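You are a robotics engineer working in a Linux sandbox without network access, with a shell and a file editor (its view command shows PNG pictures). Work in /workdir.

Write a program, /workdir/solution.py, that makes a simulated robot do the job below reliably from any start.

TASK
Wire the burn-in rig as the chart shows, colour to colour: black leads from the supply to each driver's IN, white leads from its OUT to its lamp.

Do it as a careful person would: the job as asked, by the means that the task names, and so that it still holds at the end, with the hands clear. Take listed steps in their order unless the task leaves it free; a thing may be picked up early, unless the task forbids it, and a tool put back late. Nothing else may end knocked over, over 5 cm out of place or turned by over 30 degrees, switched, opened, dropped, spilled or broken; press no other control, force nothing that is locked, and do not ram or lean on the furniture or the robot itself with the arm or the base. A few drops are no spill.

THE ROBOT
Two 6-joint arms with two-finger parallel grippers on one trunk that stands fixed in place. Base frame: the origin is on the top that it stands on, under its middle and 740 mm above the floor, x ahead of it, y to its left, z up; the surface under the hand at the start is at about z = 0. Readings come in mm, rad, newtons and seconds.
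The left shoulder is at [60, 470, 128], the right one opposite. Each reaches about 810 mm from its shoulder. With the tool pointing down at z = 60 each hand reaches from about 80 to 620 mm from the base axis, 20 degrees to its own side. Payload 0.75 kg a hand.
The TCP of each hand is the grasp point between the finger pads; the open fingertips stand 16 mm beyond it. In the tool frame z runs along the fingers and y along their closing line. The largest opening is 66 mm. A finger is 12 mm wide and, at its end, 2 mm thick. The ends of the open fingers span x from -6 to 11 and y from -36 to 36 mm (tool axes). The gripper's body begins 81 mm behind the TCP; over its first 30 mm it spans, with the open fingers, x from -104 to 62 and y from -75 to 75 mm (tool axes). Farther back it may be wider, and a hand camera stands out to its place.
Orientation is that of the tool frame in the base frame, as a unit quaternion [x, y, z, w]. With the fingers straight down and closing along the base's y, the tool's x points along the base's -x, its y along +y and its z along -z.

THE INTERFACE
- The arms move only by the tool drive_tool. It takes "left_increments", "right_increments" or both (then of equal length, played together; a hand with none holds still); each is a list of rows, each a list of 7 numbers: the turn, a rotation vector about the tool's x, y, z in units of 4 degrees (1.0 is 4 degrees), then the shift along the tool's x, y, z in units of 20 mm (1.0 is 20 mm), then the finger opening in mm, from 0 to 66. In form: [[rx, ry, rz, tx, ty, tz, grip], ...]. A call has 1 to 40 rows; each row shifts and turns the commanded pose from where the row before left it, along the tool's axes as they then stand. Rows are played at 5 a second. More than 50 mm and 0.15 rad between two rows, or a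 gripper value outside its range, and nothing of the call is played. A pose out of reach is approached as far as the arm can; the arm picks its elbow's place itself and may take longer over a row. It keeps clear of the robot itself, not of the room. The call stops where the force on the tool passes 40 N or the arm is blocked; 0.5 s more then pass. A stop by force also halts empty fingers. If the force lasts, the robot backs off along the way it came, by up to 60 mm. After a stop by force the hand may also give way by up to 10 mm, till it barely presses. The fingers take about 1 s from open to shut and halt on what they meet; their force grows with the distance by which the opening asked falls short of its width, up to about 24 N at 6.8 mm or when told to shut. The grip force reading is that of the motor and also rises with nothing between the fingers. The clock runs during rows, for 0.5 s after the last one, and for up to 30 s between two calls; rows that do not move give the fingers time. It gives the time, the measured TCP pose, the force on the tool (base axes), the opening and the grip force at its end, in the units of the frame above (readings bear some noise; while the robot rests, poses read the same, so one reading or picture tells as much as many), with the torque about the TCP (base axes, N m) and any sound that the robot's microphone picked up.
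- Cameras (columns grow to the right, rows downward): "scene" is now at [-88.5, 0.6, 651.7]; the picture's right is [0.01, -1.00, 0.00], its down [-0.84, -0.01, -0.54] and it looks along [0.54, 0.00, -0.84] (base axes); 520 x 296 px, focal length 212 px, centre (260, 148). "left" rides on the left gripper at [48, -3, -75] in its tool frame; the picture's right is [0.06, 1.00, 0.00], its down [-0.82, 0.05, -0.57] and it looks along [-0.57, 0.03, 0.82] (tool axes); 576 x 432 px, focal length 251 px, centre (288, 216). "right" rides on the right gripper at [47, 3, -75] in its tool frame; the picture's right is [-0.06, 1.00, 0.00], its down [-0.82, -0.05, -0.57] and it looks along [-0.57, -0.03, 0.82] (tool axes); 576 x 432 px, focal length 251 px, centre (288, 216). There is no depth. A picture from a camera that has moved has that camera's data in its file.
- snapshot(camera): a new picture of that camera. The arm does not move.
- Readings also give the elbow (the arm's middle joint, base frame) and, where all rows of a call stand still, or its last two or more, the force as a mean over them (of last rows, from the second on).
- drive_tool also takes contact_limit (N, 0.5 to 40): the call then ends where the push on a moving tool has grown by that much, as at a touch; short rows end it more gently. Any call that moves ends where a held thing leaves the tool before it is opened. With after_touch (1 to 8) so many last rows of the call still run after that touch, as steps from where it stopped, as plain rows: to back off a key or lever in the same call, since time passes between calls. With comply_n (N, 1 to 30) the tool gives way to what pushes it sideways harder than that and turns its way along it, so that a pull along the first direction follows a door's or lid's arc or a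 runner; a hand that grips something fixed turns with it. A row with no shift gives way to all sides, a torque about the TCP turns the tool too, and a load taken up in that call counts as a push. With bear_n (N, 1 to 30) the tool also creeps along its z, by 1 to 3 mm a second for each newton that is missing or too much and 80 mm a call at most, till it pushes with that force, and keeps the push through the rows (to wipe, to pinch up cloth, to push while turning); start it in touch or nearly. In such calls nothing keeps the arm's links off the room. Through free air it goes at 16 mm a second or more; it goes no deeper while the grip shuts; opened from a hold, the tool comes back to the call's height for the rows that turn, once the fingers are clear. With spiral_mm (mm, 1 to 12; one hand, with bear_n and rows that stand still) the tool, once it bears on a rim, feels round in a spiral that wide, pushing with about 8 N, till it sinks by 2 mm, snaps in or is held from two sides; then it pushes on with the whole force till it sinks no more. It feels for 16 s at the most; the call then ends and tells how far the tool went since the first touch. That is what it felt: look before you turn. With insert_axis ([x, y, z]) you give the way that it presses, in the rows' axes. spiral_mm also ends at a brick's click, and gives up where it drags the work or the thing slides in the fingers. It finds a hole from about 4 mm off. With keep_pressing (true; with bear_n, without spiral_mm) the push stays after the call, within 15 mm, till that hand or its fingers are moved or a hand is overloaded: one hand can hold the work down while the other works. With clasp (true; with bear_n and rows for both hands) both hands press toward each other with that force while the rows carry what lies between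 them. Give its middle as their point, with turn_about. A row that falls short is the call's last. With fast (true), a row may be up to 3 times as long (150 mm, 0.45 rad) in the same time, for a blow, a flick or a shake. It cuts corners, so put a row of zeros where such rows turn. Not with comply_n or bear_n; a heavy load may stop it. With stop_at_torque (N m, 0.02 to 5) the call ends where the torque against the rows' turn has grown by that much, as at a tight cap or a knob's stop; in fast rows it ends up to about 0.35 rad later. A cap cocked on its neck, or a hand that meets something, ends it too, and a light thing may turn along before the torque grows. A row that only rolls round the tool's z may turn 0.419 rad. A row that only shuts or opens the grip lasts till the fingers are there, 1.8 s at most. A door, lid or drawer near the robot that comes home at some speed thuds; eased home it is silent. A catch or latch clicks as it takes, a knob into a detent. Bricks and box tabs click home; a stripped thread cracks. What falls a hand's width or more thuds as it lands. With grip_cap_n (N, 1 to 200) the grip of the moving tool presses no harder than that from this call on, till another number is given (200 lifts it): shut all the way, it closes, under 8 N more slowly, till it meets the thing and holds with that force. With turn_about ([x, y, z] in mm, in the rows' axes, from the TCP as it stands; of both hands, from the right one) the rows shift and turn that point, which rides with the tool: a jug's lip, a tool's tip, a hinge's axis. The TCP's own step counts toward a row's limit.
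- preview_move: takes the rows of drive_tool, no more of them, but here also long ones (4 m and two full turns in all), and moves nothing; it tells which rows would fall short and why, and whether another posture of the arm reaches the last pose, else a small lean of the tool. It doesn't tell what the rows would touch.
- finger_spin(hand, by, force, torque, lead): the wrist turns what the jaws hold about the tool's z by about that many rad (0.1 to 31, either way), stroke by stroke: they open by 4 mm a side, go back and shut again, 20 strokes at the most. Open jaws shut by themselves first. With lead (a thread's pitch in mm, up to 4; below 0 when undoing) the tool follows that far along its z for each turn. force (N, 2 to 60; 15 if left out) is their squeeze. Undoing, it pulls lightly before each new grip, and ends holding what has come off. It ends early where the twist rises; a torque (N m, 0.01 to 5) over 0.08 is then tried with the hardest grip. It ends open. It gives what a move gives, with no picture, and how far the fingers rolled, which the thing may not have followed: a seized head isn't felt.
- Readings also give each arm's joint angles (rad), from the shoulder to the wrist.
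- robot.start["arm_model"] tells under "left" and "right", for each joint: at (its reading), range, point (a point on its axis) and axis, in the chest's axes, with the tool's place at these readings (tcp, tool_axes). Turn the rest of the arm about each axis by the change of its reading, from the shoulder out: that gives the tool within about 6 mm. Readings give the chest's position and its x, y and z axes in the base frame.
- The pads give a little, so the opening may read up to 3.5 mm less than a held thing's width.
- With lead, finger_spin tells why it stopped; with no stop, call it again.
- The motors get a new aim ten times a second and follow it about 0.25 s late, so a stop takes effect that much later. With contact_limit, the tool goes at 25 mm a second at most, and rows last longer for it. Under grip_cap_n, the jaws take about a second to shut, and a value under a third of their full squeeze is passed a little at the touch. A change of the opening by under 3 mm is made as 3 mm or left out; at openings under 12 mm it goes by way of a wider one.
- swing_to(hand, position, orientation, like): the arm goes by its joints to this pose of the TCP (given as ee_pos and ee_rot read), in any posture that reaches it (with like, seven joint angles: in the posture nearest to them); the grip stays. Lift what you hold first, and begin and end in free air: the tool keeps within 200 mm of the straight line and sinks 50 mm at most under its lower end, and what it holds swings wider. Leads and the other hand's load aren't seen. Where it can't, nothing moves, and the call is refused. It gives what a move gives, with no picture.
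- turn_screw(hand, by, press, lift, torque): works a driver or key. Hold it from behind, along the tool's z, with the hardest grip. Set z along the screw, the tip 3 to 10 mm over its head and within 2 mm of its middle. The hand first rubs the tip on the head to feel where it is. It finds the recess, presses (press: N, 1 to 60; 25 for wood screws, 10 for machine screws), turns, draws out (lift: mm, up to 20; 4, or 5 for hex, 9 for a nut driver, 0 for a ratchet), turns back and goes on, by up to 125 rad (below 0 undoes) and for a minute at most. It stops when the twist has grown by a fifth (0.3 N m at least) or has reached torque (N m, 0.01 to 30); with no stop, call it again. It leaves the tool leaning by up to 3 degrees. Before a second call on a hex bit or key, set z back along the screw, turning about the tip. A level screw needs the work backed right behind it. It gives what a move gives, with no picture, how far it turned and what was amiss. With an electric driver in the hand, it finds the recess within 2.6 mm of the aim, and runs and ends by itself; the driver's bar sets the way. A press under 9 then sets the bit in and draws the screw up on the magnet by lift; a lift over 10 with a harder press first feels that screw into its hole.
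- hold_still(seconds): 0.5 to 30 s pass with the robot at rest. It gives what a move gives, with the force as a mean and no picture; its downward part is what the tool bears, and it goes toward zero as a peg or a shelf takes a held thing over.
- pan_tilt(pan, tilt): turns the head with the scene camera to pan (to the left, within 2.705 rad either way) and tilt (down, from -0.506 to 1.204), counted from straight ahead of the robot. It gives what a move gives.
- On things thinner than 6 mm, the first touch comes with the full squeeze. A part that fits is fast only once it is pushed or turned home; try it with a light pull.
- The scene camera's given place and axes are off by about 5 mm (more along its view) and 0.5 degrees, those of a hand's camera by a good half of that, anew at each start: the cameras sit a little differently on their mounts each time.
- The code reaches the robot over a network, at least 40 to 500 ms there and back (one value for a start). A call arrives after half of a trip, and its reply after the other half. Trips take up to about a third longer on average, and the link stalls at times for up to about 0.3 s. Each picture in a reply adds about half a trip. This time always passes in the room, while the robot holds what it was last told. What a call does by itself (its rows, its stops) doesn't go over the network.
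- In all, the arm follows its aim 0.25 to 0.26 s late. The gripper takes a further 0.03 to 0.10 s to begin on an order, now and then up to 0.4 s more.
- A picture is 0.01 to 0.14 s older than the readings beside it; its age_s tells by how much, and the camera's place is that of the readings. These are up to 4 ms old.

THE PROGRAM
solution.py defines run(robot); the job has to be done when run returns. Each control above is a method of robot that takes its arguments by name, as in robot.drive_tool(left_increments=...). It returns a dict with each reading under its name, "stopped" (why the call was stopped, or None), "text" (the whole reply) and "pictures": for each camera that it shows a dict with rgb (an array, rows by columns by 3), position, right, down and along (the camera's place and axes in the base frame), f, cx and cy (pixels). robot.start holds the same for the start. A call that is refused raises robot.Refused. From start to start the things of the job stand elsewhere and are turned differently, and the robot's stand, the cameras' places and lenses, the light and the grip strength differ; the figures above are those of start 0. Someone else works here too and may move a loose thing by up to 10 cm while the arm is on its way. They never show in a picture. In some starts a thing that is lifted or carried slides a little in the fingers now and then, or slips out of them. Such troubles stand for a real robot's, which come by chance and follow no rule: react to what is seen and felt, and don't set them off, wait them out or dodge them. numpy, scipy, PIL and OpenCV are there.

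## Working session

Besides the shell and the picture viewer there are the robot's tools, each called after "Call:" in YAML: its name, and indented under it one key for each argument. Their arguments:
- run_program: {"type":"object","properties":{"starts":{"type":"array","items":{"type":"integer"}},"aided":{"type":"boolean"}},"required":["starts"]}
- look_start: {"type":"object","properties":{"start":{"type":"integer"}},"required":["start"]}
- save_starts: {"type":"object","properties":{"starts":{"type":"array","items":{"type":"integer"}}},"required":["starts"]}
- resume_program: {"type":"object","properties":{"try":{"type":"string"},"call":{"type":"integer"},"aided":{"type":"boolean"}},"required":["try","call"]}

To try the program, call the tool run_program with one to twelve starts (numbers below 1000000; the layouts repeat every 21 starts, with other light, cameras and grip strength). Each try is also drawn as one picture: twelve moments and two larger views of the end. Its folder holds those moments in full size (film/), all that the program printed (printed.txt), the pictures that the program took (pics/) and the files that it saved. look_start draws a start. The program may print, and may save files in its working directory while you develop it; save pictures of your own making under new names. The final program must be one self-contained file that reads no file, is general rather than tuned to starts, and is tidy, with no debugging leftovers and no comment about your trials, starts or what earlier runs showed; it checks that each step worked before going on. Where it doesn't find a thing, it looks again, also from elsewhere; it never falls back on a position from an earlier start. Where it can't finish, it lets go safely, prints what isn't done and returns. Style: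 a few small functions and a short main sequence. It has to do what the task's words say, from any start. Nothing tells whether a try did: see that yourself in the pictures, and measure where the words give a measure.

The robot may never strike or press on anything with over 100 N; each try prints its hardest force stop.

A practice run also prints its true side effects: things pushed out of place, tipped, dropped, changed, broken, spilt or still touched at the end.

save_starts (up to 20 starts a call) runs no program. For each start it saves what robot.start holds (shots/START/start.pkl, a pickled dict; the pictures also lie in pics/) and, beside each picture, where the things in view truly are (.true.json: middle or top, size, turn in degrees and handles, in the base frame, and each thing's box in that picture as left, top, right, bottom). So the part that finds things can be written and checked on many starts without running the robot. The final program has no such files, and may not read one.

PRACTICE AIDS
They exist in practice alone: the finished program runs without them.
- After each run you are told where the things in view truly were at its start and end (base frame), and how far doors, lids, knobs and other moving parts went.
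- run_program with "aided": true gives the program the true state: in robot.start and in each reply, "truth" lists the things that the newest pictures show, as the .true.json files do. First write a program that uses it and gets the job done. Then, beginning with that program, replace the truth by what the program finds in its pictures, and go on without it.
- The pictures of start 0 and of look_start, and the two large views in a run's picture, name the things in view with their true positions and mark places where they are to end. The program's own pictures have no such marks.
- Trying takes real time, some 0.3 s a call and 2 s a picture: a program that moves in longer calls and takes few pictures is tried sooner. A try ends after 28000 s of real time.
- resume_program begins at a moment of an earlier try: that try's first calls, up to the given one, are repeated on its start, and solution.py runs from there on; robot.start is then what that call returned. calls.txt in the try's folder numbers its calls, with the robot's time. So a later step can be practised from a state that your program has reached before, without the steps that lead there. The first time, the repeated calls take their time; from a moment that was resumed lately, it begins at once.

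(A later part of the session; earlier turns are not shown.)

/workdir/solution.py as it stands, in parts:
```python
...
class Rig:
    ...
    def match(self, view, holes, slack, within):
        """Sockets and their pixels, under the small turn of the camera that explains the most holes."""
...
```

Call:
run_program:
  starts: [2100,2101,2102,2103,2104,2105,2106,2107,2108,2109,2110,2111]

```text
start 2100: the program ran to its end; ended at 2779 s after 1706 calls; force stops 0; side effects: none; picture: runs/048_start2100/film.png
truly, at the start (base frame, mm): black lead middle [369.0, 313.0, 3.0]; round plug middle [366.0, 469.0, 6.0], turned 0.0 degrees; round plug middle [368.0, 156.0, 6.0], turned -180.0 degrees; black lead middle [337.0, -60.0, 3.0]; round plug middle [381.0, 89.0, 6.0], turned -17.0 degrees; round plug middle [289.0, -209.0, 6.0], turned 163.0 degrees; black lead middle [315.0, 214.0, 3.0]; round plug middle [347.0, 367.0, 6.0], turned -12.0 degrees; round plug middle [281.0, 61.0, 6.0], turned 168.0 degrees; black lead middle [395.0, -129.0, 3.0]; round plug middle [394.0, 27.0, 6.0], turned 0.0 degrees; round plug middle [393.0, -285.0, 6.0], turned 180.0 degrees; white lead middle [80.0, 152.0, 3.0]; flat plug middle [39.0, 333.0, 6.0], turned 12.0 degrees; flat plug middle [115.0, -31.0, 6.0], turned -167.0 degrees; white lead middle [142.0, -76.0, 4.0]
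truly, at the end (base frame, mm): black lead middle [337.0, 164.0, 24.0]; round plug middle [407.0, 257.0, 36.0], turned -90.0 degrees; round plug middle [407.0, 71.0, 36.0], turned -91.0 degrees; black lead middle [337.0, -64.0, 27.0]; round plug middle [407.0, 29.0, 36.0], turned -89.0 degrees; round plug middle [407.0, -157.0, 36.0], turned -90.0 degrees; black lead middle [323.0, 143.0, 23.0]; round plug middle [407.0, 167.0, 36.0], turned -90.0 degrees; round plug middle [407.0, 113.0, 36.0], turned -90.0 degrees; black lead middle [323.0, -45.0, 20.0]; round plug middle [407.0, -13.0, 36.0], turned -90.0 degrees; round plug middle [407.0, -67.0, 36.0], turned -90.0 degrees; white lead middle [314.0, 289.0, 20.0]; flat plug middle [407.0, 369.0, 36.0], turned -89.0 degrees; flat plug middle [407.0, 209.0, 36.0], turned -90.0 degrees; white lead middle [308.0, -233.0, 19.0]
All eight leads are plugged in.

start 2101: the program ran to its end; ended at 2823 s after 1538 calls; force stops 0; side effects: none; picture: runs/048_start2101/film.png
truly, at the start (base frame, mm): black lead middle [404.0, 172.0, 3.0]; round plug middle [402.0, 328.0, 6.0], turned 0.0 degrees; round plug middle [402.0, 16.0, 6.0], turned 180.0 degrees; black lead middle [272.0, -103.0, 3.0]; round plug middle [286.0, 52.0, 6.0], turned -6.0 degrees; round plug middle [255.0, -259.0, 6.0], turned 174.0 degrees; black lead middle [380.0, 333.0, 3.0]; round plug middle [372.0, 489.0, 6.0], turned 2.0 degrees; round plug middle [385.0, 176.0, 6.0], turned -178.0 degrees; black lead middle [359.0, -64.0, 3.0]; round plug middle [335.0, 91.0, 6.0], turned 8.0 degrees; round plug middle [380.0, -218.0, 6.0], turned -172.0 degrees; white lead middle [233.0, 300.0, 3.0]; flat plug middle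 [273.0, 482.0, 6.0], turned -13.0 degrees; flat plug middle [190.0, 119.0, 6.0], turned 167.0 degrees; white lead middle [189.0, -208.0, 3.0]
truly, at the end (base frame, mm): black lead middle [342.0, 167.0, 20.0]; round plug middle [407.0, 71.0, 36.0], turned -90.0 degrees; black lead middle [323.0, -44.0, 20.0]; round plug middle [407.0, -13.0, 36.0], turned -90.0 degrees; round plug middle [407.0, -67.0, 36.0], turned -90.0 degrees; black lead middle [323.0, 146.0, 21.0]; round plug middle [407.0, 167.0, 36.0], turned -90.0 degrees; black lead middle [337.0, -64.0, 27.0]; round plug middle [407.0, 29.0, 36.0], turned -90.0 degrees; round plug middle [407.0, -157.0, 36.0], turned -90.0 degrees; white lead middle [314.0, 376.0, 18.0]; white lead middle [309.0, -234.0, 19.0]; white lead middle [314.0, 289.0, 18.0]; flat plug middle [407.0, 209.0, 36.0], turned -90.0 degrees; white lead middle [331.0, -231.0, 24.0]; flat plug middle [406.0, -110.0, 36.0], turned -89.0 degrees
All eight leads are plugged in.

start 2102: the program ran to its end; ended at 2331 s after 1478 calls; force stops 0; side effects: none; picture: runs/048_start2102/film.png
truly, at the start (base frame, mm): black lead middle [292.0, 149.0, 3.0]; round plug middle [279.0, 303.0, 6.0], turned -4.0 degrees; round plug middle [292.0, -6.0, 6.0], turned 175.0 degrees; black lead middle [377.0, -303.0, 4.0]; round plug middle [335.0, -152.0, 6.0], turned 15.0 degrees; round plug middle [408.0, -456.0, 6.0], turned -174.0 degrees; black lead middle [393.0, 133.0, 3.0]; round plug middle [388.0, 290.0, 6.0], turned 1.0 degrees; black lead middle [364.0, -239.0, 3.0]; round plug middle [382.0, -84.0, 6.0], turned -4.0 degrees; round plug middle [353.0, -395.0, 6.0], turned 179.0 degrees; white lead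 middle [282.0, 251.0, 4.0]; flat plug middle [333.0, 428.0, 6.0], turned -11.0 degrees; flat plug middle [250.0, 74.0, 6.0], turned -168.0 degrees; white lead middle [215.0, -359.0, 3.0]; flat plug middle [257.0, -178.0, 6.0], turned -13.0 degrees
truly, at the end (base frame, mm): black lead middle [336.0, 64.0, 25.0]; round plug middle [407.0, -29.0, 36.0], turned -91.0 degrees; black lead middle [322.0, -147.0, 24.0]; round plug middle [407.0, -113.0, 36.0], turned -90.0 degrees; black lead middle [323.0, 47.0, 24.0]; round plug middle [407.0, 67.0, 36.0], turned -90.0 degrees; round plug middle [407.0, 13.0, 36.0], turned -90.0 degrees; black lead middle [336.0, -165.0, 25.0]; round plug middle [407.0, -71.0, 36.0], turned -143.0 degrees; white lead middle [315.0, 188.0, 18.0]; flat plug middle [407.0, 109.0, 36.0], turned -90.0 degrees; white lead middle [329.0, -330.0, 27.0]; flat plug middle [406.0, -453.0, 36.0], turned -92.0 degrees; white lead middle [314.0, 276.0, 18.0]; flat plug middle [407.0, 199.0, 36.0], turned -90.0 degrees; white lead middle [308.0, -334.0, 19.0]
All eight leads are plugged in.

start 2103: the program ran to its end; ended at 2178 s after 1372 calls; force stops 0; side effects: none; picture: runs/048_start2103/film.png
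truly, at the start (base frame, mm): black lead middle [331.0, 177.0, 3.0]; round plug middle [282.0, 326.0, 6.0], turned 18.0 degrees; round plug middle [378.0, 28.0, 6.0], turned -162.0 degrees; black lead middle [371.0, -197.0, 3.0]; round plug middle [360.0, -41.0, 6.0], turned 4.0 degrees; round plug middle [379.0, -353.0, 6.0], turned -176.0 degrees; black lead middle [366.0, 314.0, 4.0]; round plug middle [390.0, 467.0, 6.0], turned -3.0 degrees; round plug middle [317.0, 167.0, 6.0], turned 162.0 degrees; black lead middle [314.0, -150.0, 3.0]; round plug middle [318.0, 6.0, 6.0], turned -2.0 degrees; round plug middle [308.0, -306.0, 6.0], turned 178.0 degrees; white lead middle [176.0, 256.0, 3.0]; flat plug middle [193.0, 441.0, 6.0], turned -6.0 degrees; flat plug middle [155.0, 71.0, 6.0], turned 174.0 degrees; white lead middle [196.0, -128.0, 3.0]
truly, at the end (base frame, mm): black lead middle [336.0, 164.0, 25.0]; round plug middle [407.0, 71.0, 36.0], turned 99.0 degrees; black lead middle [337.0, -64.0, 27.0]; round plug middle [407.0, 29.0, 36.0], turned -90.0 degrees; round plug middle [407.0, -157.0, 36.0], turned -90.0 degrees; black lead middle [322.0, 136.0, 25.0]; black lead middle [324.0, -47.0, 19.0]; round plug middle [407.0, -13.0, 36.0], turned -90.0 degrees; round plug middle [407.0, -67.0, 36.0], turned -90.0 degrees; white lead middle [314.0, 289.0, 21.0]; flat plug middle [407.0, 209.0, 35.0], turned -90.0 degrees; white lead middle [330.0, -232.0, 27.0]; flat plug middle [406.0, -110.0, 36.0], turned -90.0 degrees; flat plug middle [407.0, -353.0, 36.0], turned -90.0 degrees; white lead middle [314.0, 376.0, 20.0]; white lead middle [309.0, -234.0, 18.0]
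All eight leads are plugged in.

start 2104: the program ran to its end; ended at 2538 s after 1459 calls; force stops 0; side effects: none; picture: runs/048_start2104/film.png
truly, at the start (base frame, mm): black lead middle [291.0, 121.0, 3.0]; round plug middle [255.0, 273.0, 6.0], turned 13.0 degrees; round plug middle [325.0, -31.0, 6.0], turned -167.0 degrees; black lead middle [227.0, -232.0, 3.0]; round plug middle [224.0, -76.0, 6.0], turned 0.0 degrees; round plug middle [226.0, -388.0, 6.0], turned -180.0 degrees; black lead middle [310.0, 281.0, 3.0]; round plug middle [311.0, 438.0, 6.0], turned -1.0 degrees; round plug middle [307.0, 125.0, 6.0], turned 179.0 degrees; black lead middle [321.0, -276.0, 3.0]; round plug middle [340.0, -121.0, 6.0], turned -7.0 degrees; round plug middle [299.0, -431.0, 6.0], turned 172.0 degrees; white lead middle [185.0, 306.0, 3.0]; flat plug middle [208.0, 490.0, 6.0], turned -7.0 degrees; flat plug middle [159.0, 121.0, 6.0], turned 172.0 degrees; white lead middle [271.0, -338.0, 3.0]
truly, at the end (base frame, mm): black lead middle [287.0, 114.0, 25.0]; round plug middle [357.0, 207.0, 36.0], turned -90.0 degrees; round plug middle [357.0, 21.0, 36.0], turned -90.0 degrees; black lead middle [274.0, -86.0, 19.0]; round plug middle [357.0, -63.0, 36.0], turned -90.0 degrees; round plug middle [357.0, -117.0, 36.0], turned -90.0 degrees; black lead middle [274.0, 98.0, 19.0]; round plug middle [357.0, 117.0, 36.0], turned -90.0 degrees; round plug middle [357.0, 63.0, 36.0], turned -90.0 degrees; black lead middle [287.0, -115.0, 26.0]; round plug middle [357.0, -21.0, 36.0], turned -89.0 degrees; round plug middle [357.0, -207.0, 36.0], turned -90.0 degrees; white lead middle [264.0, 325.0, 18.0]; flat plug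 middle [357.0, 403.0, 36.0], turned -90.0 degrees; flat plug middle [357.0, 249.0, 36.0], turned -90.0 degrees; white lead middle [281.0, -280.0, 23.0]
All eight leads are plugged in.

start 2105: the program ran to its end; ended at 1930 s after 1347 calls; force stops 0; side effects: none; picture: runs/048_start2105/film.png
truly, at the start (base frame, mm): black lead middle [370.0, 287.0, 3.0]; round plug middle [374.0, 443.0, 6.0], turned -2.0 degrees; round plug middle [362.0, 131.0, 6.0], turned 178.0 degrees; black lead middle [280.0, -199.0, 4.0]; round plug middle [275.0, -43.0, 6.0], turned 3.0 degrees; round plug middle [280.0, -355.0, 6.0], turned -178.0 degrees; black lead middle [385.0, 143.0, 3.0]; round plug middle [389.0, 299.0, 6.0], turned -2.0 degrees; round plug middle [377.0, -13.0, 6.0], turned 178.0 degrees; black lead middle [357.0, -115.0, 3.0]; round plug middle [315.0, 35.0, 6.0], turned 15.0 degrees; round plug middle [397.0, -266.0, 6.0], turned -165.0 degrees; white lead middle [160.0, 255.0, 3.0]; flat plug middle [183.0, 439.0, 6.0], turned -8.0 degrees; flat plug middle [134.0, 71.0, 6.0], turned 172.0 degrees; white lead middle [124.0, -98.0, 3.0]
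truly, at the end (base frame, mm): black lead middle [341.0, 165.0, 17.0]; round plug middle [407.0, 257.0, 36.0], turned -90.0 degrees; round plug middle [407.0, 71.0, 36.0], turned -91.0 degrees; black lead middle [323.0, -36.0, 23.0]; round plug middle [407.0, -13.0, 36.0], turned -90.0 degrees; round plug middle [407.0, -67.0, 36.0], turned -90.0 degrees; black lead middle [336.0, 130.0, 20.0]; round plug middle [407.0, 113.0, 37.0], turned -91.0 degrees; round plug middle [407.0, 167.0, 36.0], turned -90.0 degrees; black lead middle [338.0, -64.0, 24.0]; round plug middle [407.0, 29.0, 36.0], turned -90.0 degrees; round plug middle [407.0, -157.0, 36.0], turned -90.0 degrees; white lead middle [314.0, 376.0, 17.0]; flat plug middle [407.0, 453.0, 35.0], turned -90.0 degrees; flat plug middle [407.0, 299.0, 36.0], turned -90.0 degrees; white lead middle [308.0, -235.0, 18.0]
All eight leads are plugged in.

start 2106: the program ran to its end; ended at 2705 s after 1778 calls; force stops 1, the hardest at 40 N; side effects: none; picture: runs/048_start2106/film.png
truly, at the start (base frame, mm): black lead middle [404.0, 152.0, 3.0]; round plug middle [396.0, 308.0, 6.0], turned 2.0 degrees; round plug middle [410.0, -4.0, 6.0], turned -178.0 degrees; black lead middle [255.0, -226.0, 3.0]; round plug middle [275.0, -73.0, 6.0], turned 4.0 degrees; round plug middle [215.0, -376.0, 6.0], turned 172.0 degrees; black lead middle [316.0, 167.0, 3.0]; round plug middle [330.0, 323.0, 6.0], turned -6.0 degrees; round plug middle [299.0, 12.0, 6.0], turned 174.0 degrees; black lead middle [367.0, -287.0, 3.0]; round plug middle [327.0, -136.0, 6.0], turned 14.0 degrees; round plug middle [405.0, -439.0, 6.0], turned -166.0 degrees; white lead middle [100.0, 115.0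, 3.0]; flat plug middle [43.0, 292.0, 6.0], turned 17.0 degrees; flat plug middle [153.0, -64.0, 6.0], turned -163.0 degrees; white lead middle [189.0, -335.0, 3.0]
truly, at the end (base frame, mm): black lead middle [336.0, 66.0, 26.0]; round plug middle [407.0, -29.0, 37.0], turned -91.0 degrees; round plug middle [407.0, 157.0, 36.0], turned -90.0 degrees; black lead middle [323.0, -137.0, 22.0]; round plug middle [407.0, -113.0, 36.0], turned -90.0 degrees; round plug middle [407.0, -167.0, 36.0], turned -90.0 degrees; black lead middle [324.0, 47.0, 19.0]; round plug middle [407.0, 67.0, 36.0], turned -90.0 degrees; round plug middle [407.0, 13.0, 36.0], turned -90.0 degrees; black lead middle [338.0, -166.0, 22.0]; round plug middle [407.0, -71.0, 36.0], turned -90.0 degrees; round plug middle [407.0, -257.0, 36.0], turned -90.0 degrees; white lead middle [314.0, 189.0, 21.0]; flat plug middle [406.0, 269.0, 36.0], turned -90.0 degrees; white lead middle [309.0, -334.0, 19.0]; flat plug middle [407.0, -299.0, 36.0], turned -90.0 degrees
Looking again: the left arm did not get there: stopped in row 3 (left hand): the force on the tool passed its limit at 40 N (the readings are from after the stop); the commanded pose is now the measured one
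All eight leads are plugged in.

start 2107: the program ran to its end; ended at 2466 s after 1688 calls; force stops 0; side effects: none; picture: runs/048_start2107/film.png
truly, at the start (base frame, mm): black lead middle [387.0, 241.0, 3.0]; round plug middle [395.0, 397.0, 6.0], turned -3.0 degrees; round plug middle [377.0, 85.0, 6.0], turned 177.0 degrees; black lead middle [284.0, -258.0, 4.0]; round plug middle [293.0, -102.0, 6.0], turned -1.0 degrees; round plug middle [278.0, -414.0, 6.0], turned -176.0 degrees; black lead middle [346.0, 59.0, 3.0]; round plug middle [309.0, 211.0, 6.0], turned 13.0 degrees; round plug middle [380.0, -94.0, 6.0], turned -167.0 degrees; black lead middle [267.0, -189.0, 3.0]; round plug middle [274.0, -34.0, 6.0], turned 5.0 degrees; round plug middle [254.0, -343.0, 6.0], turned -176.0 degrees; white lead middle [133.0, 64.0, 3.0]; flat plug middle [83.0, 243.0, 6.0], turned 18.0 degrees; flat plug middle [160.0, -119.0, 6.0], turned -175.0 degrees; white lead middle [133.0, -149.0, 3.0]
truly, at the end (base frame, mm): black lead middle [338.0, 60.0, 22.0]; round plug middle [407.0, -29.0, 37.0], turned -91.0 degrees; round plug middle [407.0, 157.0, 36.0], turned -90.0 degrees; black lead middle [338.0, -164.0, 25.0]; round plug middle [407.0, -71.0, 36.0], turned -90.0 degrees; round plug middle [407.0, -257.0, 36.0], turned -90.0 degrees; black lead middle [323.0, 46.0, 21.0]; round plug middle [407.0, 67.0, 36.0], turned -90.0 degrees; round plug middle [407.0, 13.0, 35.0], turned -90.0 degrees; black lead middle [322.0, -144.0, 23.0]; round plug middle [407.0, -113.0, 36.0], turned -90.0 degrees; round plug middle [407.0, -167.0, 36.0], turned -90.0 degrees; white lead middle [315.0, 190.0, 19.0]; flat plug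 middle [407.0, 269.0, 36.0], turned -90.0 degrees; flat plug middle [407.0, 109.0, 36.0], turned -90.0 degrees; white lead middle [329.0, -330.0, 26.0]
All eight leads are plugged in.

start 2108: the program ran to its end; ended at 2308 s after 1422 calls; force stops 0; side effects: none; picture: runs/048_start2108/film.png
truly, at the start (base frame, mm): black lead middle [385.0, 254.0, 3.0]; round plug middle [387.0, 410.0, 6.0], turned -1.0 degrees; round plug middle [381.0, 98.0, 6.0], turned 179.0 degrees; black lead middle [185.0, -62.0, 3.0]; round plug middle [151.0, 91.0, 6.0], turned 12.0 degrees; round plug middle [216.0, -215.0, 6.0], turned -168.0 degrees; black lead middle [342.0, 321.0, 3.0]; round plug middle [357.0, 477.0, 6.0], turned -6.0 degrees; round plug middle [325.0, 166.0, 6.0], turned 174.0 degrees; black lead middle [326.0, -76.0, 3.0]; round plug middle [343.0, 80.0, 6.0], turned -6.0 degrees; round plug middle [305.0, -231.0, 6.0], turned 173.0 degrees; white lead middle [302.0, 270.0, 3.0]; flat plug middle [314.0, 455.0, 6.0], turned -4.0 degrees; flat plug middle [287.0, 84.0, 6.0], turned 176.0 degrees; white lead middle [248.0, -251.0, 3.0]
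truly, at the end (base frame, mm): black lead middle [338.0, 165.0, 23.0]; round plug middle [407.0, 257.0, 36.0], turned -90.0 degrees; round plug middle [407.0, 71.0, 36.0], turned -90.0 degrees; black lead middle [323.0, -37.0, 22.0]; round plug middle [407.0, -13.0, 36.0], turned -90.0 degrees; round plug middle [407.0, -67.0, 36.0], turned -90.0 degrees; black lead middle [323.0, 144.0, 22.0]; black lead middle [338.0, -64.0, 23.0]; round plug middle [407.0, 29.0, 36.0], turned -90.0 degrees; white lead middle [315.0, 289.0, 18.0]; flat plug middle [407.0, 209.0, 36.0], turned -90.0 degrees; white lead middle [309.0, -233.0, 18.0]; flat plug middle [407.0, -269.0, 36.0], turned -90.0 degrees; white lead middle [313.0, 375.0, 17.0]; flat plug middle [406.0, 452.0, 36.0], turned -89.0 degrees; flat plug middle [407.0, 299.0, 36.0], turned -90.0 degrees
All eight leads are plugged in.

start 2109: the program ran to its end; ended at 2296 s after 1506 calls; force stops 0; side effects: none; picture: runs/048_start2109/film.png
truly, at the start (base frame, mm): black lead middle [394.0, 320.0, 3.0]; round plug middle [405.0, 476.0, 6.0], turned -5.0 degrees; round plug middle [380.0, 165.0, 6.0], turned 175.0 degrees; black lead middle [335.0, -198.0, 4.0]; round plug middle [388.0, -57.0, 6.0], turned -1.0 degrees; round plug middle [268.0, -335.0, 6.0], turned 168.0 degrees; black lead middle [279.0, 228.0, 3.0]; round plug middle [255.0, 383.0, 6.0], turned 10.0 degrees; round plug middle [299.0, 73.0, 6.0], turned -172.0 degrees; black lead middle [336.0, -94.0, 3.0]; round plug middle [355.0, 58.0, 6.0], turned -20.0 degrees; round plug middle [353.0, -248.0, 7.0], turned -170.0 degrees; white lead middle [147.0, 197.0, 3.0]; flat plug middle [184.0, 379.0,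 6.0], turned -12.0 degrees; flat plug middle [106.0, 15.0, 6.0], turned 168.0 degrees; white lead middle [289.0, -242.0, 3.0]
truly, at the end (base frame, mm): black lead middle [324.0, 148.0, 19.0]; round plug middle [407.0, 167.0, 36.0], turned -90.0 degrees; round plug middle [407.0, 113.0, 36.0], turned -90.0 degrees; black lead middle [342.0, -66.0, 17.0]; round plug middle [407.0, 29.0, 36.0], turned -90.0 degrees; round plug middle [407.0, -157.0, 36.0], turned -90.0 degrees; black lead middle [337.0, 164.0, 26.0]; round plug middle [407.0, 257.0, 36.0], turned -90.0 degrees; round plug middle [407.0, 71.0, 36.0], turned -91.0 degrees; black lead middle [328.0, -33.0, 26.0]; round plug middle [407.0, -67.0, 36.0], turned -90.0 degrees; round plug middle [407.0, -13.0, 36.0], turned -91.0 degrees; white lead middle [314.0, 375.0, 18.0]; flat plug middle [407.0, 453.0, 36.0], turned -90.0 degrees; flat plug middle [407.0, 299.0, 36.0], turned -90.0 degrees; white lead middle [309.0, -234.0, 18.0]
All eight leads are plugged in.

start 2110: the program ran to its end; ended at 2013 s after 1374 calls; force stops 0; side effects: none; picture: runs/048_start2110/film.png
truly, at the start (base frame, mm): black lead middle [280.0, 234.0, 3.0]; round plug middle [268.0, 390.0, 6.0], turned 4.0 degrees; round plug middle [289.0, 78.0, 6.0], turned -176.0 degrees; black lead middle [248.0, -141.0, 4.0]; round plug middle [284.0, 10.0, 6.0], turned -6.0 degrees; round plug middle [213.0, -291.0, 6.0], turned 180.0 degrees; black lead middle [353.0, 246.0, 3.0]; round plug middle [336.0, 402.0, 6.0], turned 6.0 degrees; round plug middle [366.0, 91.0, 6.0], turned -174.0 degrees; black lead middle [306.0, -162.0, 3.0]; round plug middle [322.0, -7.0, 6.0], turned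 -7.0 degrees; round plug middle [287.0, -317.0, 6.0], turned 173.0 degrees; white lead middle [325.0, 369.0, 3.0]; flat plug middle [268.0, 546.0, 6.0], turned 17.0 degrees; flat plug middle [379.0, 191.0, 6.0], turned -163.0 degrees; white lead middle [129.0, -65.0, 3.0]
truly, at the end (base frame, mm): black lead middle [338.0, 163.0, 20.0]; round plug middle [407.0, 71.0, 36.0], turned -146.0 degrees; black lead middle [323.0, -45.0, 23.0]; round plug middle [407.0, -13.0, 36.0], turned -90.0 degrees; round plug middle [407.0, -67.0, 36.0], turned -90.0 degrees; black lead middle [329.0, 131.0, 26.0]; round plug middle [407.0, 167.0, 36.0], turned -91.0 degrees; black lead middle [338.0, -64.0, 24.0]; round plug middle [407.0, 29.0, 36.0], turned -90.0 degrees; round plug middle [407.0, -157.0, 36.0], turned -90.0 degrees; white lead middle [322.0, 306.0, 18.0]; flat plug middle [407.0, 369.0, 36.0], turned -90.0 degrees; flat plug middle [407.0, 209.0, 36.0], turned -90.0 degrees; white lead middle [308.0, -235.0, 18.0]; flat plug middle [406.0, -199.0, 36.0], turned -90.0 degrees; flat plug middle [406.0, -269.0, 36.0], turned -90.0 degrees
All eight leads are plugged in.

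start 2111: the program ran to its end; ended at 2477 s after 1668 calls; force stops 0; side effects: none; picture: runs/048_start2111/film.png
truly, at the start (base frame, mm): black lead middle [359.0, 172.0, 3.0]; round plug middle [359.0, 328.0, 6.0], turned -1.0 degrees; round plug middle [356.0, 15.0, 6.0], turned 179.0 degrees; black lead middle [289.0, -278.0, 3.0]; round plug middle [287.0, -122.0, 6.0], turned 0.0 degrees; round plug middle [289.0, -434.0, 6.0], turned -180.0 degrees; black lead middle [315.0, 129.0, 3.0]; round plug middle [322.0, 285.0, 6.0], turned -3.0 degrees; round plug middle [305.0, -27.0, 6.0], turned 177.0 degrees; black lead middle [383.0, -141.0, 3.0]; round plug middle [400.0, 14.0, 6.0], turned -6.0 degrees; round plug middle [363.0, -296.0, 6.0], turned 171.0 degrees; white lead middle [149.0, 179.0, 3.0]; flat plug middle [145.0, 365.0, 6.0], turned 1.0 degrees; flat plug middle [150.0, -7.0, 6.0], turned -179.0 degrees; white lead middle [187.0, -339.0, 3.0]
truly, at the end (base frame, mm): black lead middle [323.0, 45.0, 22.0]; round plug middle [407.0, 67.0, 36.0], turned -90.0 degrees; round plug middle [407.0, 13.0, 36.0], turned -90.0 degrees; black lead middle [337.0, -164.0, 26.0]; round plug middle [407.0, -71.0, 36.0], turned -90.0 degrees; black lead middle [338.0, 64.0, 24.0]; round plug middle [407.0, 157.0, 36.0], turned -90.0 degrees; round plug middle [407.0, -29.0, 36.0], turned -90.0 degrees; black lead middle [330.0, -138.0, 20.0]; round plug middle [407.0, -167.0, 36.0], turned -90.0 degrees; round plug middle [407.0, -113.0, 36.0], turned -90.0 degrees; white lead middle [314.0, 276.0, 18.0]; flat plug middle [407.0, 353.0, 36.0], turned -90.0 degrees; flat plug middle [407.0, 199.0, 36.0], turned -90.0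 degrees; white lead middle [308.0, -334.0, 19.0]; flat plug middle [407.0, -369.0, 36.0], turned -90.0 degrees
All eight leads are plugged in.
```

```bash
cd /workdir; ls runs/048_start2100 runs/048_start2100/film; ls runs/048_start2100/pics | tail -5; ls runs/048_start2100/pics | wc -l; python3 -c "
import cv2,glob
print(cv2.imread(sorted(glob.glob('runs/048_start2100/film/*'))[-1]).shape)"
```

```text
runs/048_start2100:
calls.txt
film
film.png
pics
printed.txt
solution.py

runs/048_start2100/film:
00_0s.png
01_51s.png
02_141s.png
03_226s.png
04_448s.png
05_684s.png
06_934s.png
07_1157s.png
08_1583s.png
09_1949s.png
10_2531s.png
11_2779s.png
994_left.png
996_left.json
996_left.png
998_left.json
998_left.png
926
(400, 640, 3)
```

```bash
cd /workdir && cat > dev/ends.py <<'E'
import sys,glob,cv2,numpy as np
ds=sorted(glob.glob('runs/%s_start*'%sys.argv[1])); ims=[]
for d in ds:
    im=cv2.imread(sorted(glob.glob(d+'/film/*'))[-1])[95:245,130:510]
    im=cv2.resize(im,None,fx=2.3,fy=2.3,interpolation=cv2.INTER_CUBIC)
    im=(255*(im/255.)**0.7).astype('uint8'); cv2.putText(im,d.split('start')[1],(8,28),0,0.9,(0,255,255),2); ims.append(im)
while len(ims)%6: ims.append(ims[0]*0)
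for k in range(0,len(ims),6):
    cv2.imwrite('dev/e%d.png'%(k//6),np.vstack([np.hstack(ims[k+i:k+i+2]) for i in (0,2,4)]))
E
python3 dev/ends.py 048; ls dev/e?.png
```

```text
dev/e0.png
dev/e1.png
```

View /workdir/dev/e0.png

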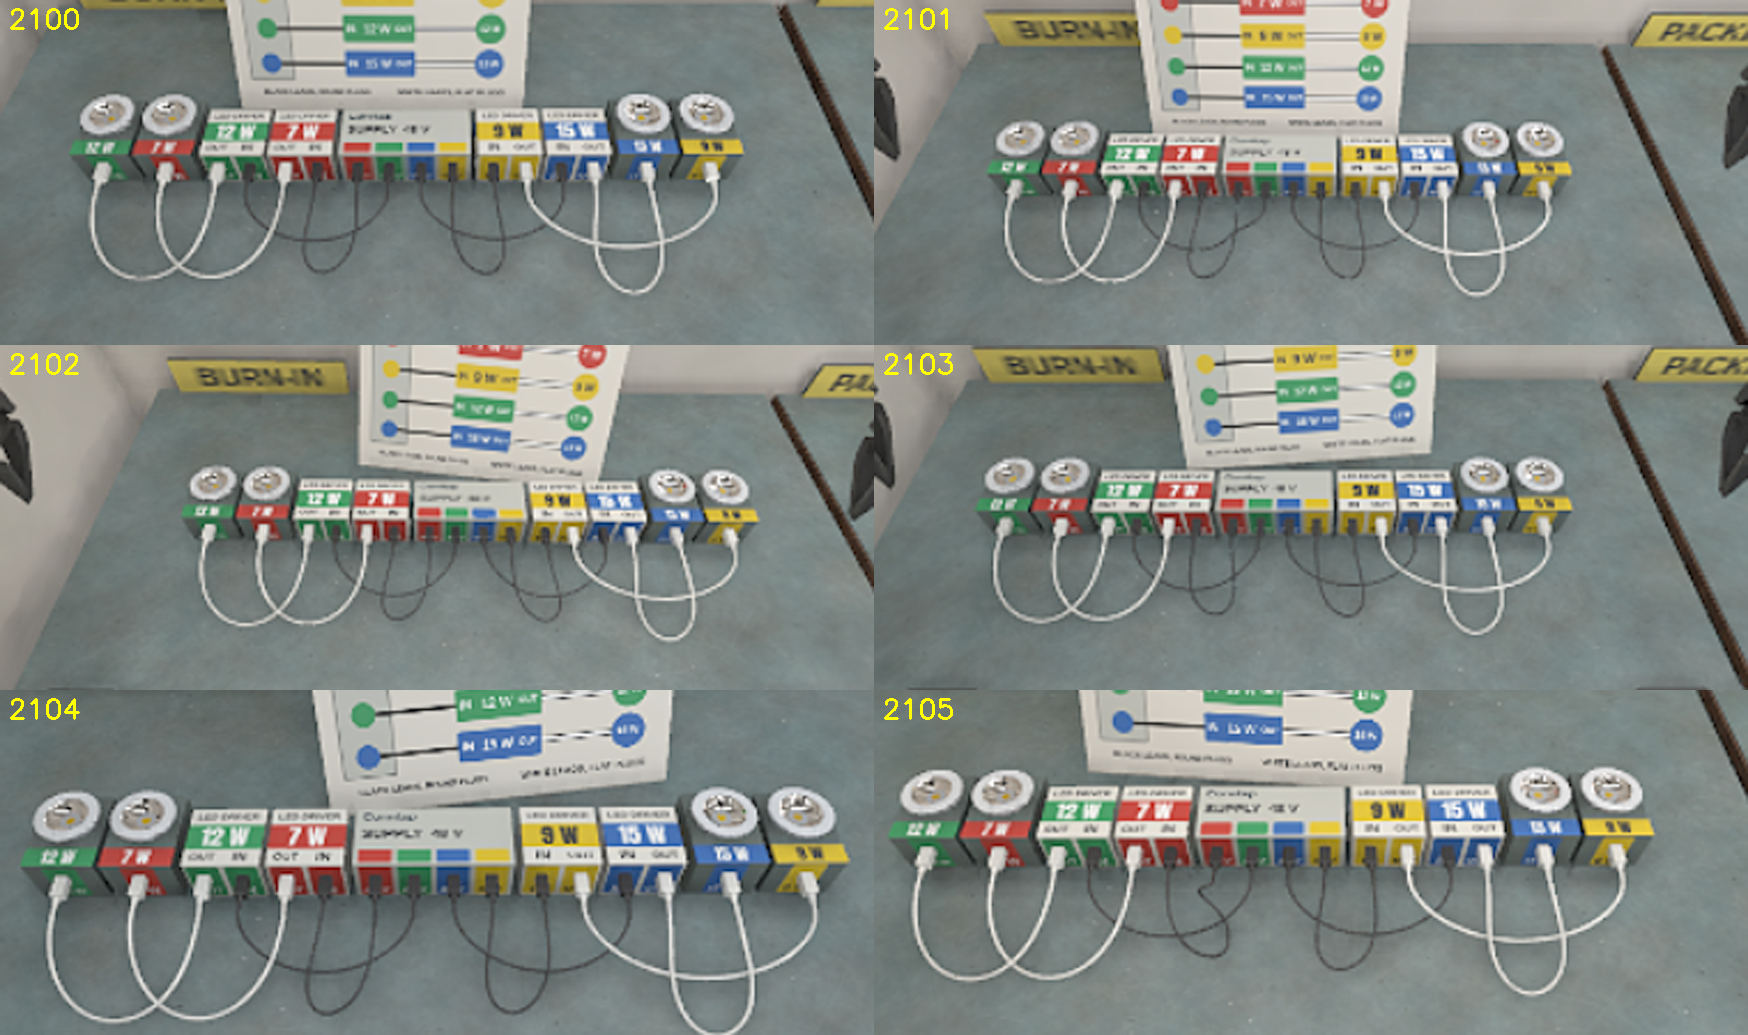

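View /workdir/dev/e1.png

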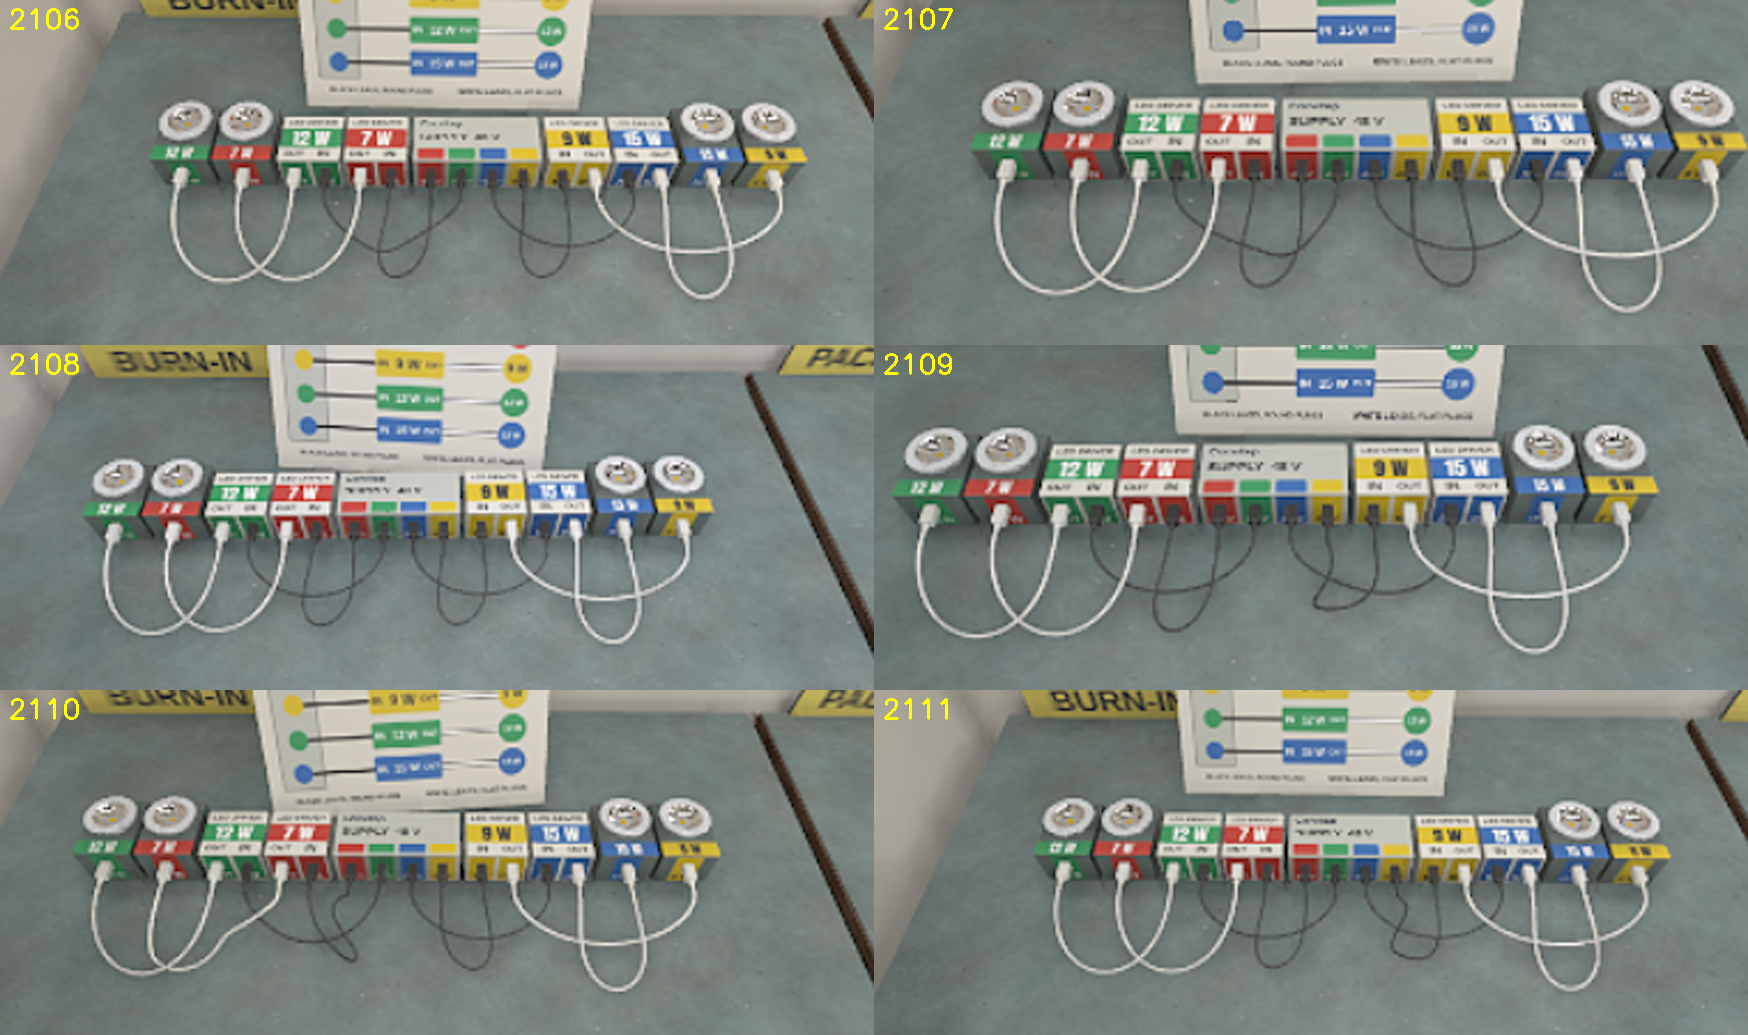

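```bash
cd /workdir && grep -n -i "stop\|limit" runs/048_start2106/calls.txt | head; head -5 runs/048_start2106/calls.txt; md5sum solution.py; python3 - <<'E'
# cycles: a long gap free look at the sequence of calls; a swing_to pair marks an anchor after each cycle
import re
L=[l.split() for l in open('runs/048_start2106/calls.txt') if re.match(r'\s*\d+ ',l)]
s=''.join({'drive_tool':'d','snapshot':'S','preview_move':'.','swing_to':'|','pan_tilt':'p'}[l[3]] for l in L)
n=0
for part in s.split('|'):
    n+=len(part)+1
    print(n,L[min(n,len(L))-1][1],part.replace('dS','o').replace('.',''))
E
```

```text
1 3.0 s drive_tool
2 3.9 s swing_to
3 5.7 s drive_tool
4 6.6 s swing_to
5 7.4 s swing_to
5a52e4aca95284ba48cca52bdbbb0f9c  solution.py
2 3.9 d
4 6.6 d
5 7.4 
6 8.3 
110 176.9 pSooooooooodooooooooodooooooodooooooododddddddddoddodddddddddddddd
170 269.2 ooooooodooooooododdddddododddddddddddddd
215 341.6 ooooooodooooooododdddddddd
273 427.1 ooooooodooooooodoododdddddddddddd
325 507.5 ooooooodooooooododddddddddddddddd
383 600.6 ooooooodooooooodoododdddddddddddd
456 714.6 ooooooodooooooodoododddddddddododdddddddddddddd
521 814.7 ooooooodooooooododdddddoddddodddddddddddddddd
584 912.1 ooooooodooooooododdddddddddoodddddddddddddd
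659 1042.3 ooooooodooooooododdddddoddddddddodddddddddddddddddddddd
727 1152.6 ooooooodooooooododdddddoddddddddoddddddddddddddd
777 1222.1 ooooooodooooooododdddddddd
824 1294.9 ooooooodooooooododdddddddddd
871 1371.1 ooooooodooooooododdddddddddd
925 1448.7 ooooooodooooooodoododdddddddd
996 1555.0 ooooooodooooooodoododddddddodddoddddddddddddd
1070 1662.3 ooooooodooooooodoododddddddddododddddddddddddddd
1140 1768.1 ooooooodooooooodoododdddddodddoddddddddddddd
1218 1876.9 ooooooodooooooodoododdddddoddddddddodddddddddddddddd
1288 1982.1 ooooooodooooooodoododdddddodddddoddddddddddd
1347 2067.2 ooooooodooooooododdddddododdddddddddddd
1392 2139.2 ooooooodooooooododdddddddd
1455 2232.6 ooooooodooooooododdddddoddddddodddddddddddd
1522 2330.6 ooooooodooooooododdddddoddddddddodddddddddddddd
1569 2401.2 ooooooodooooooododdddddddddd
1614 2468.6 ooooooodooooooododdddddddd
1676 2561.6 ooooooodooooooododdddddoddddoddddddddddddd
1744 2664.4 ooooooodooooooododddddddddddodddoddddddddddddddd
1779 2704.9 ooooooodoooooooood
```

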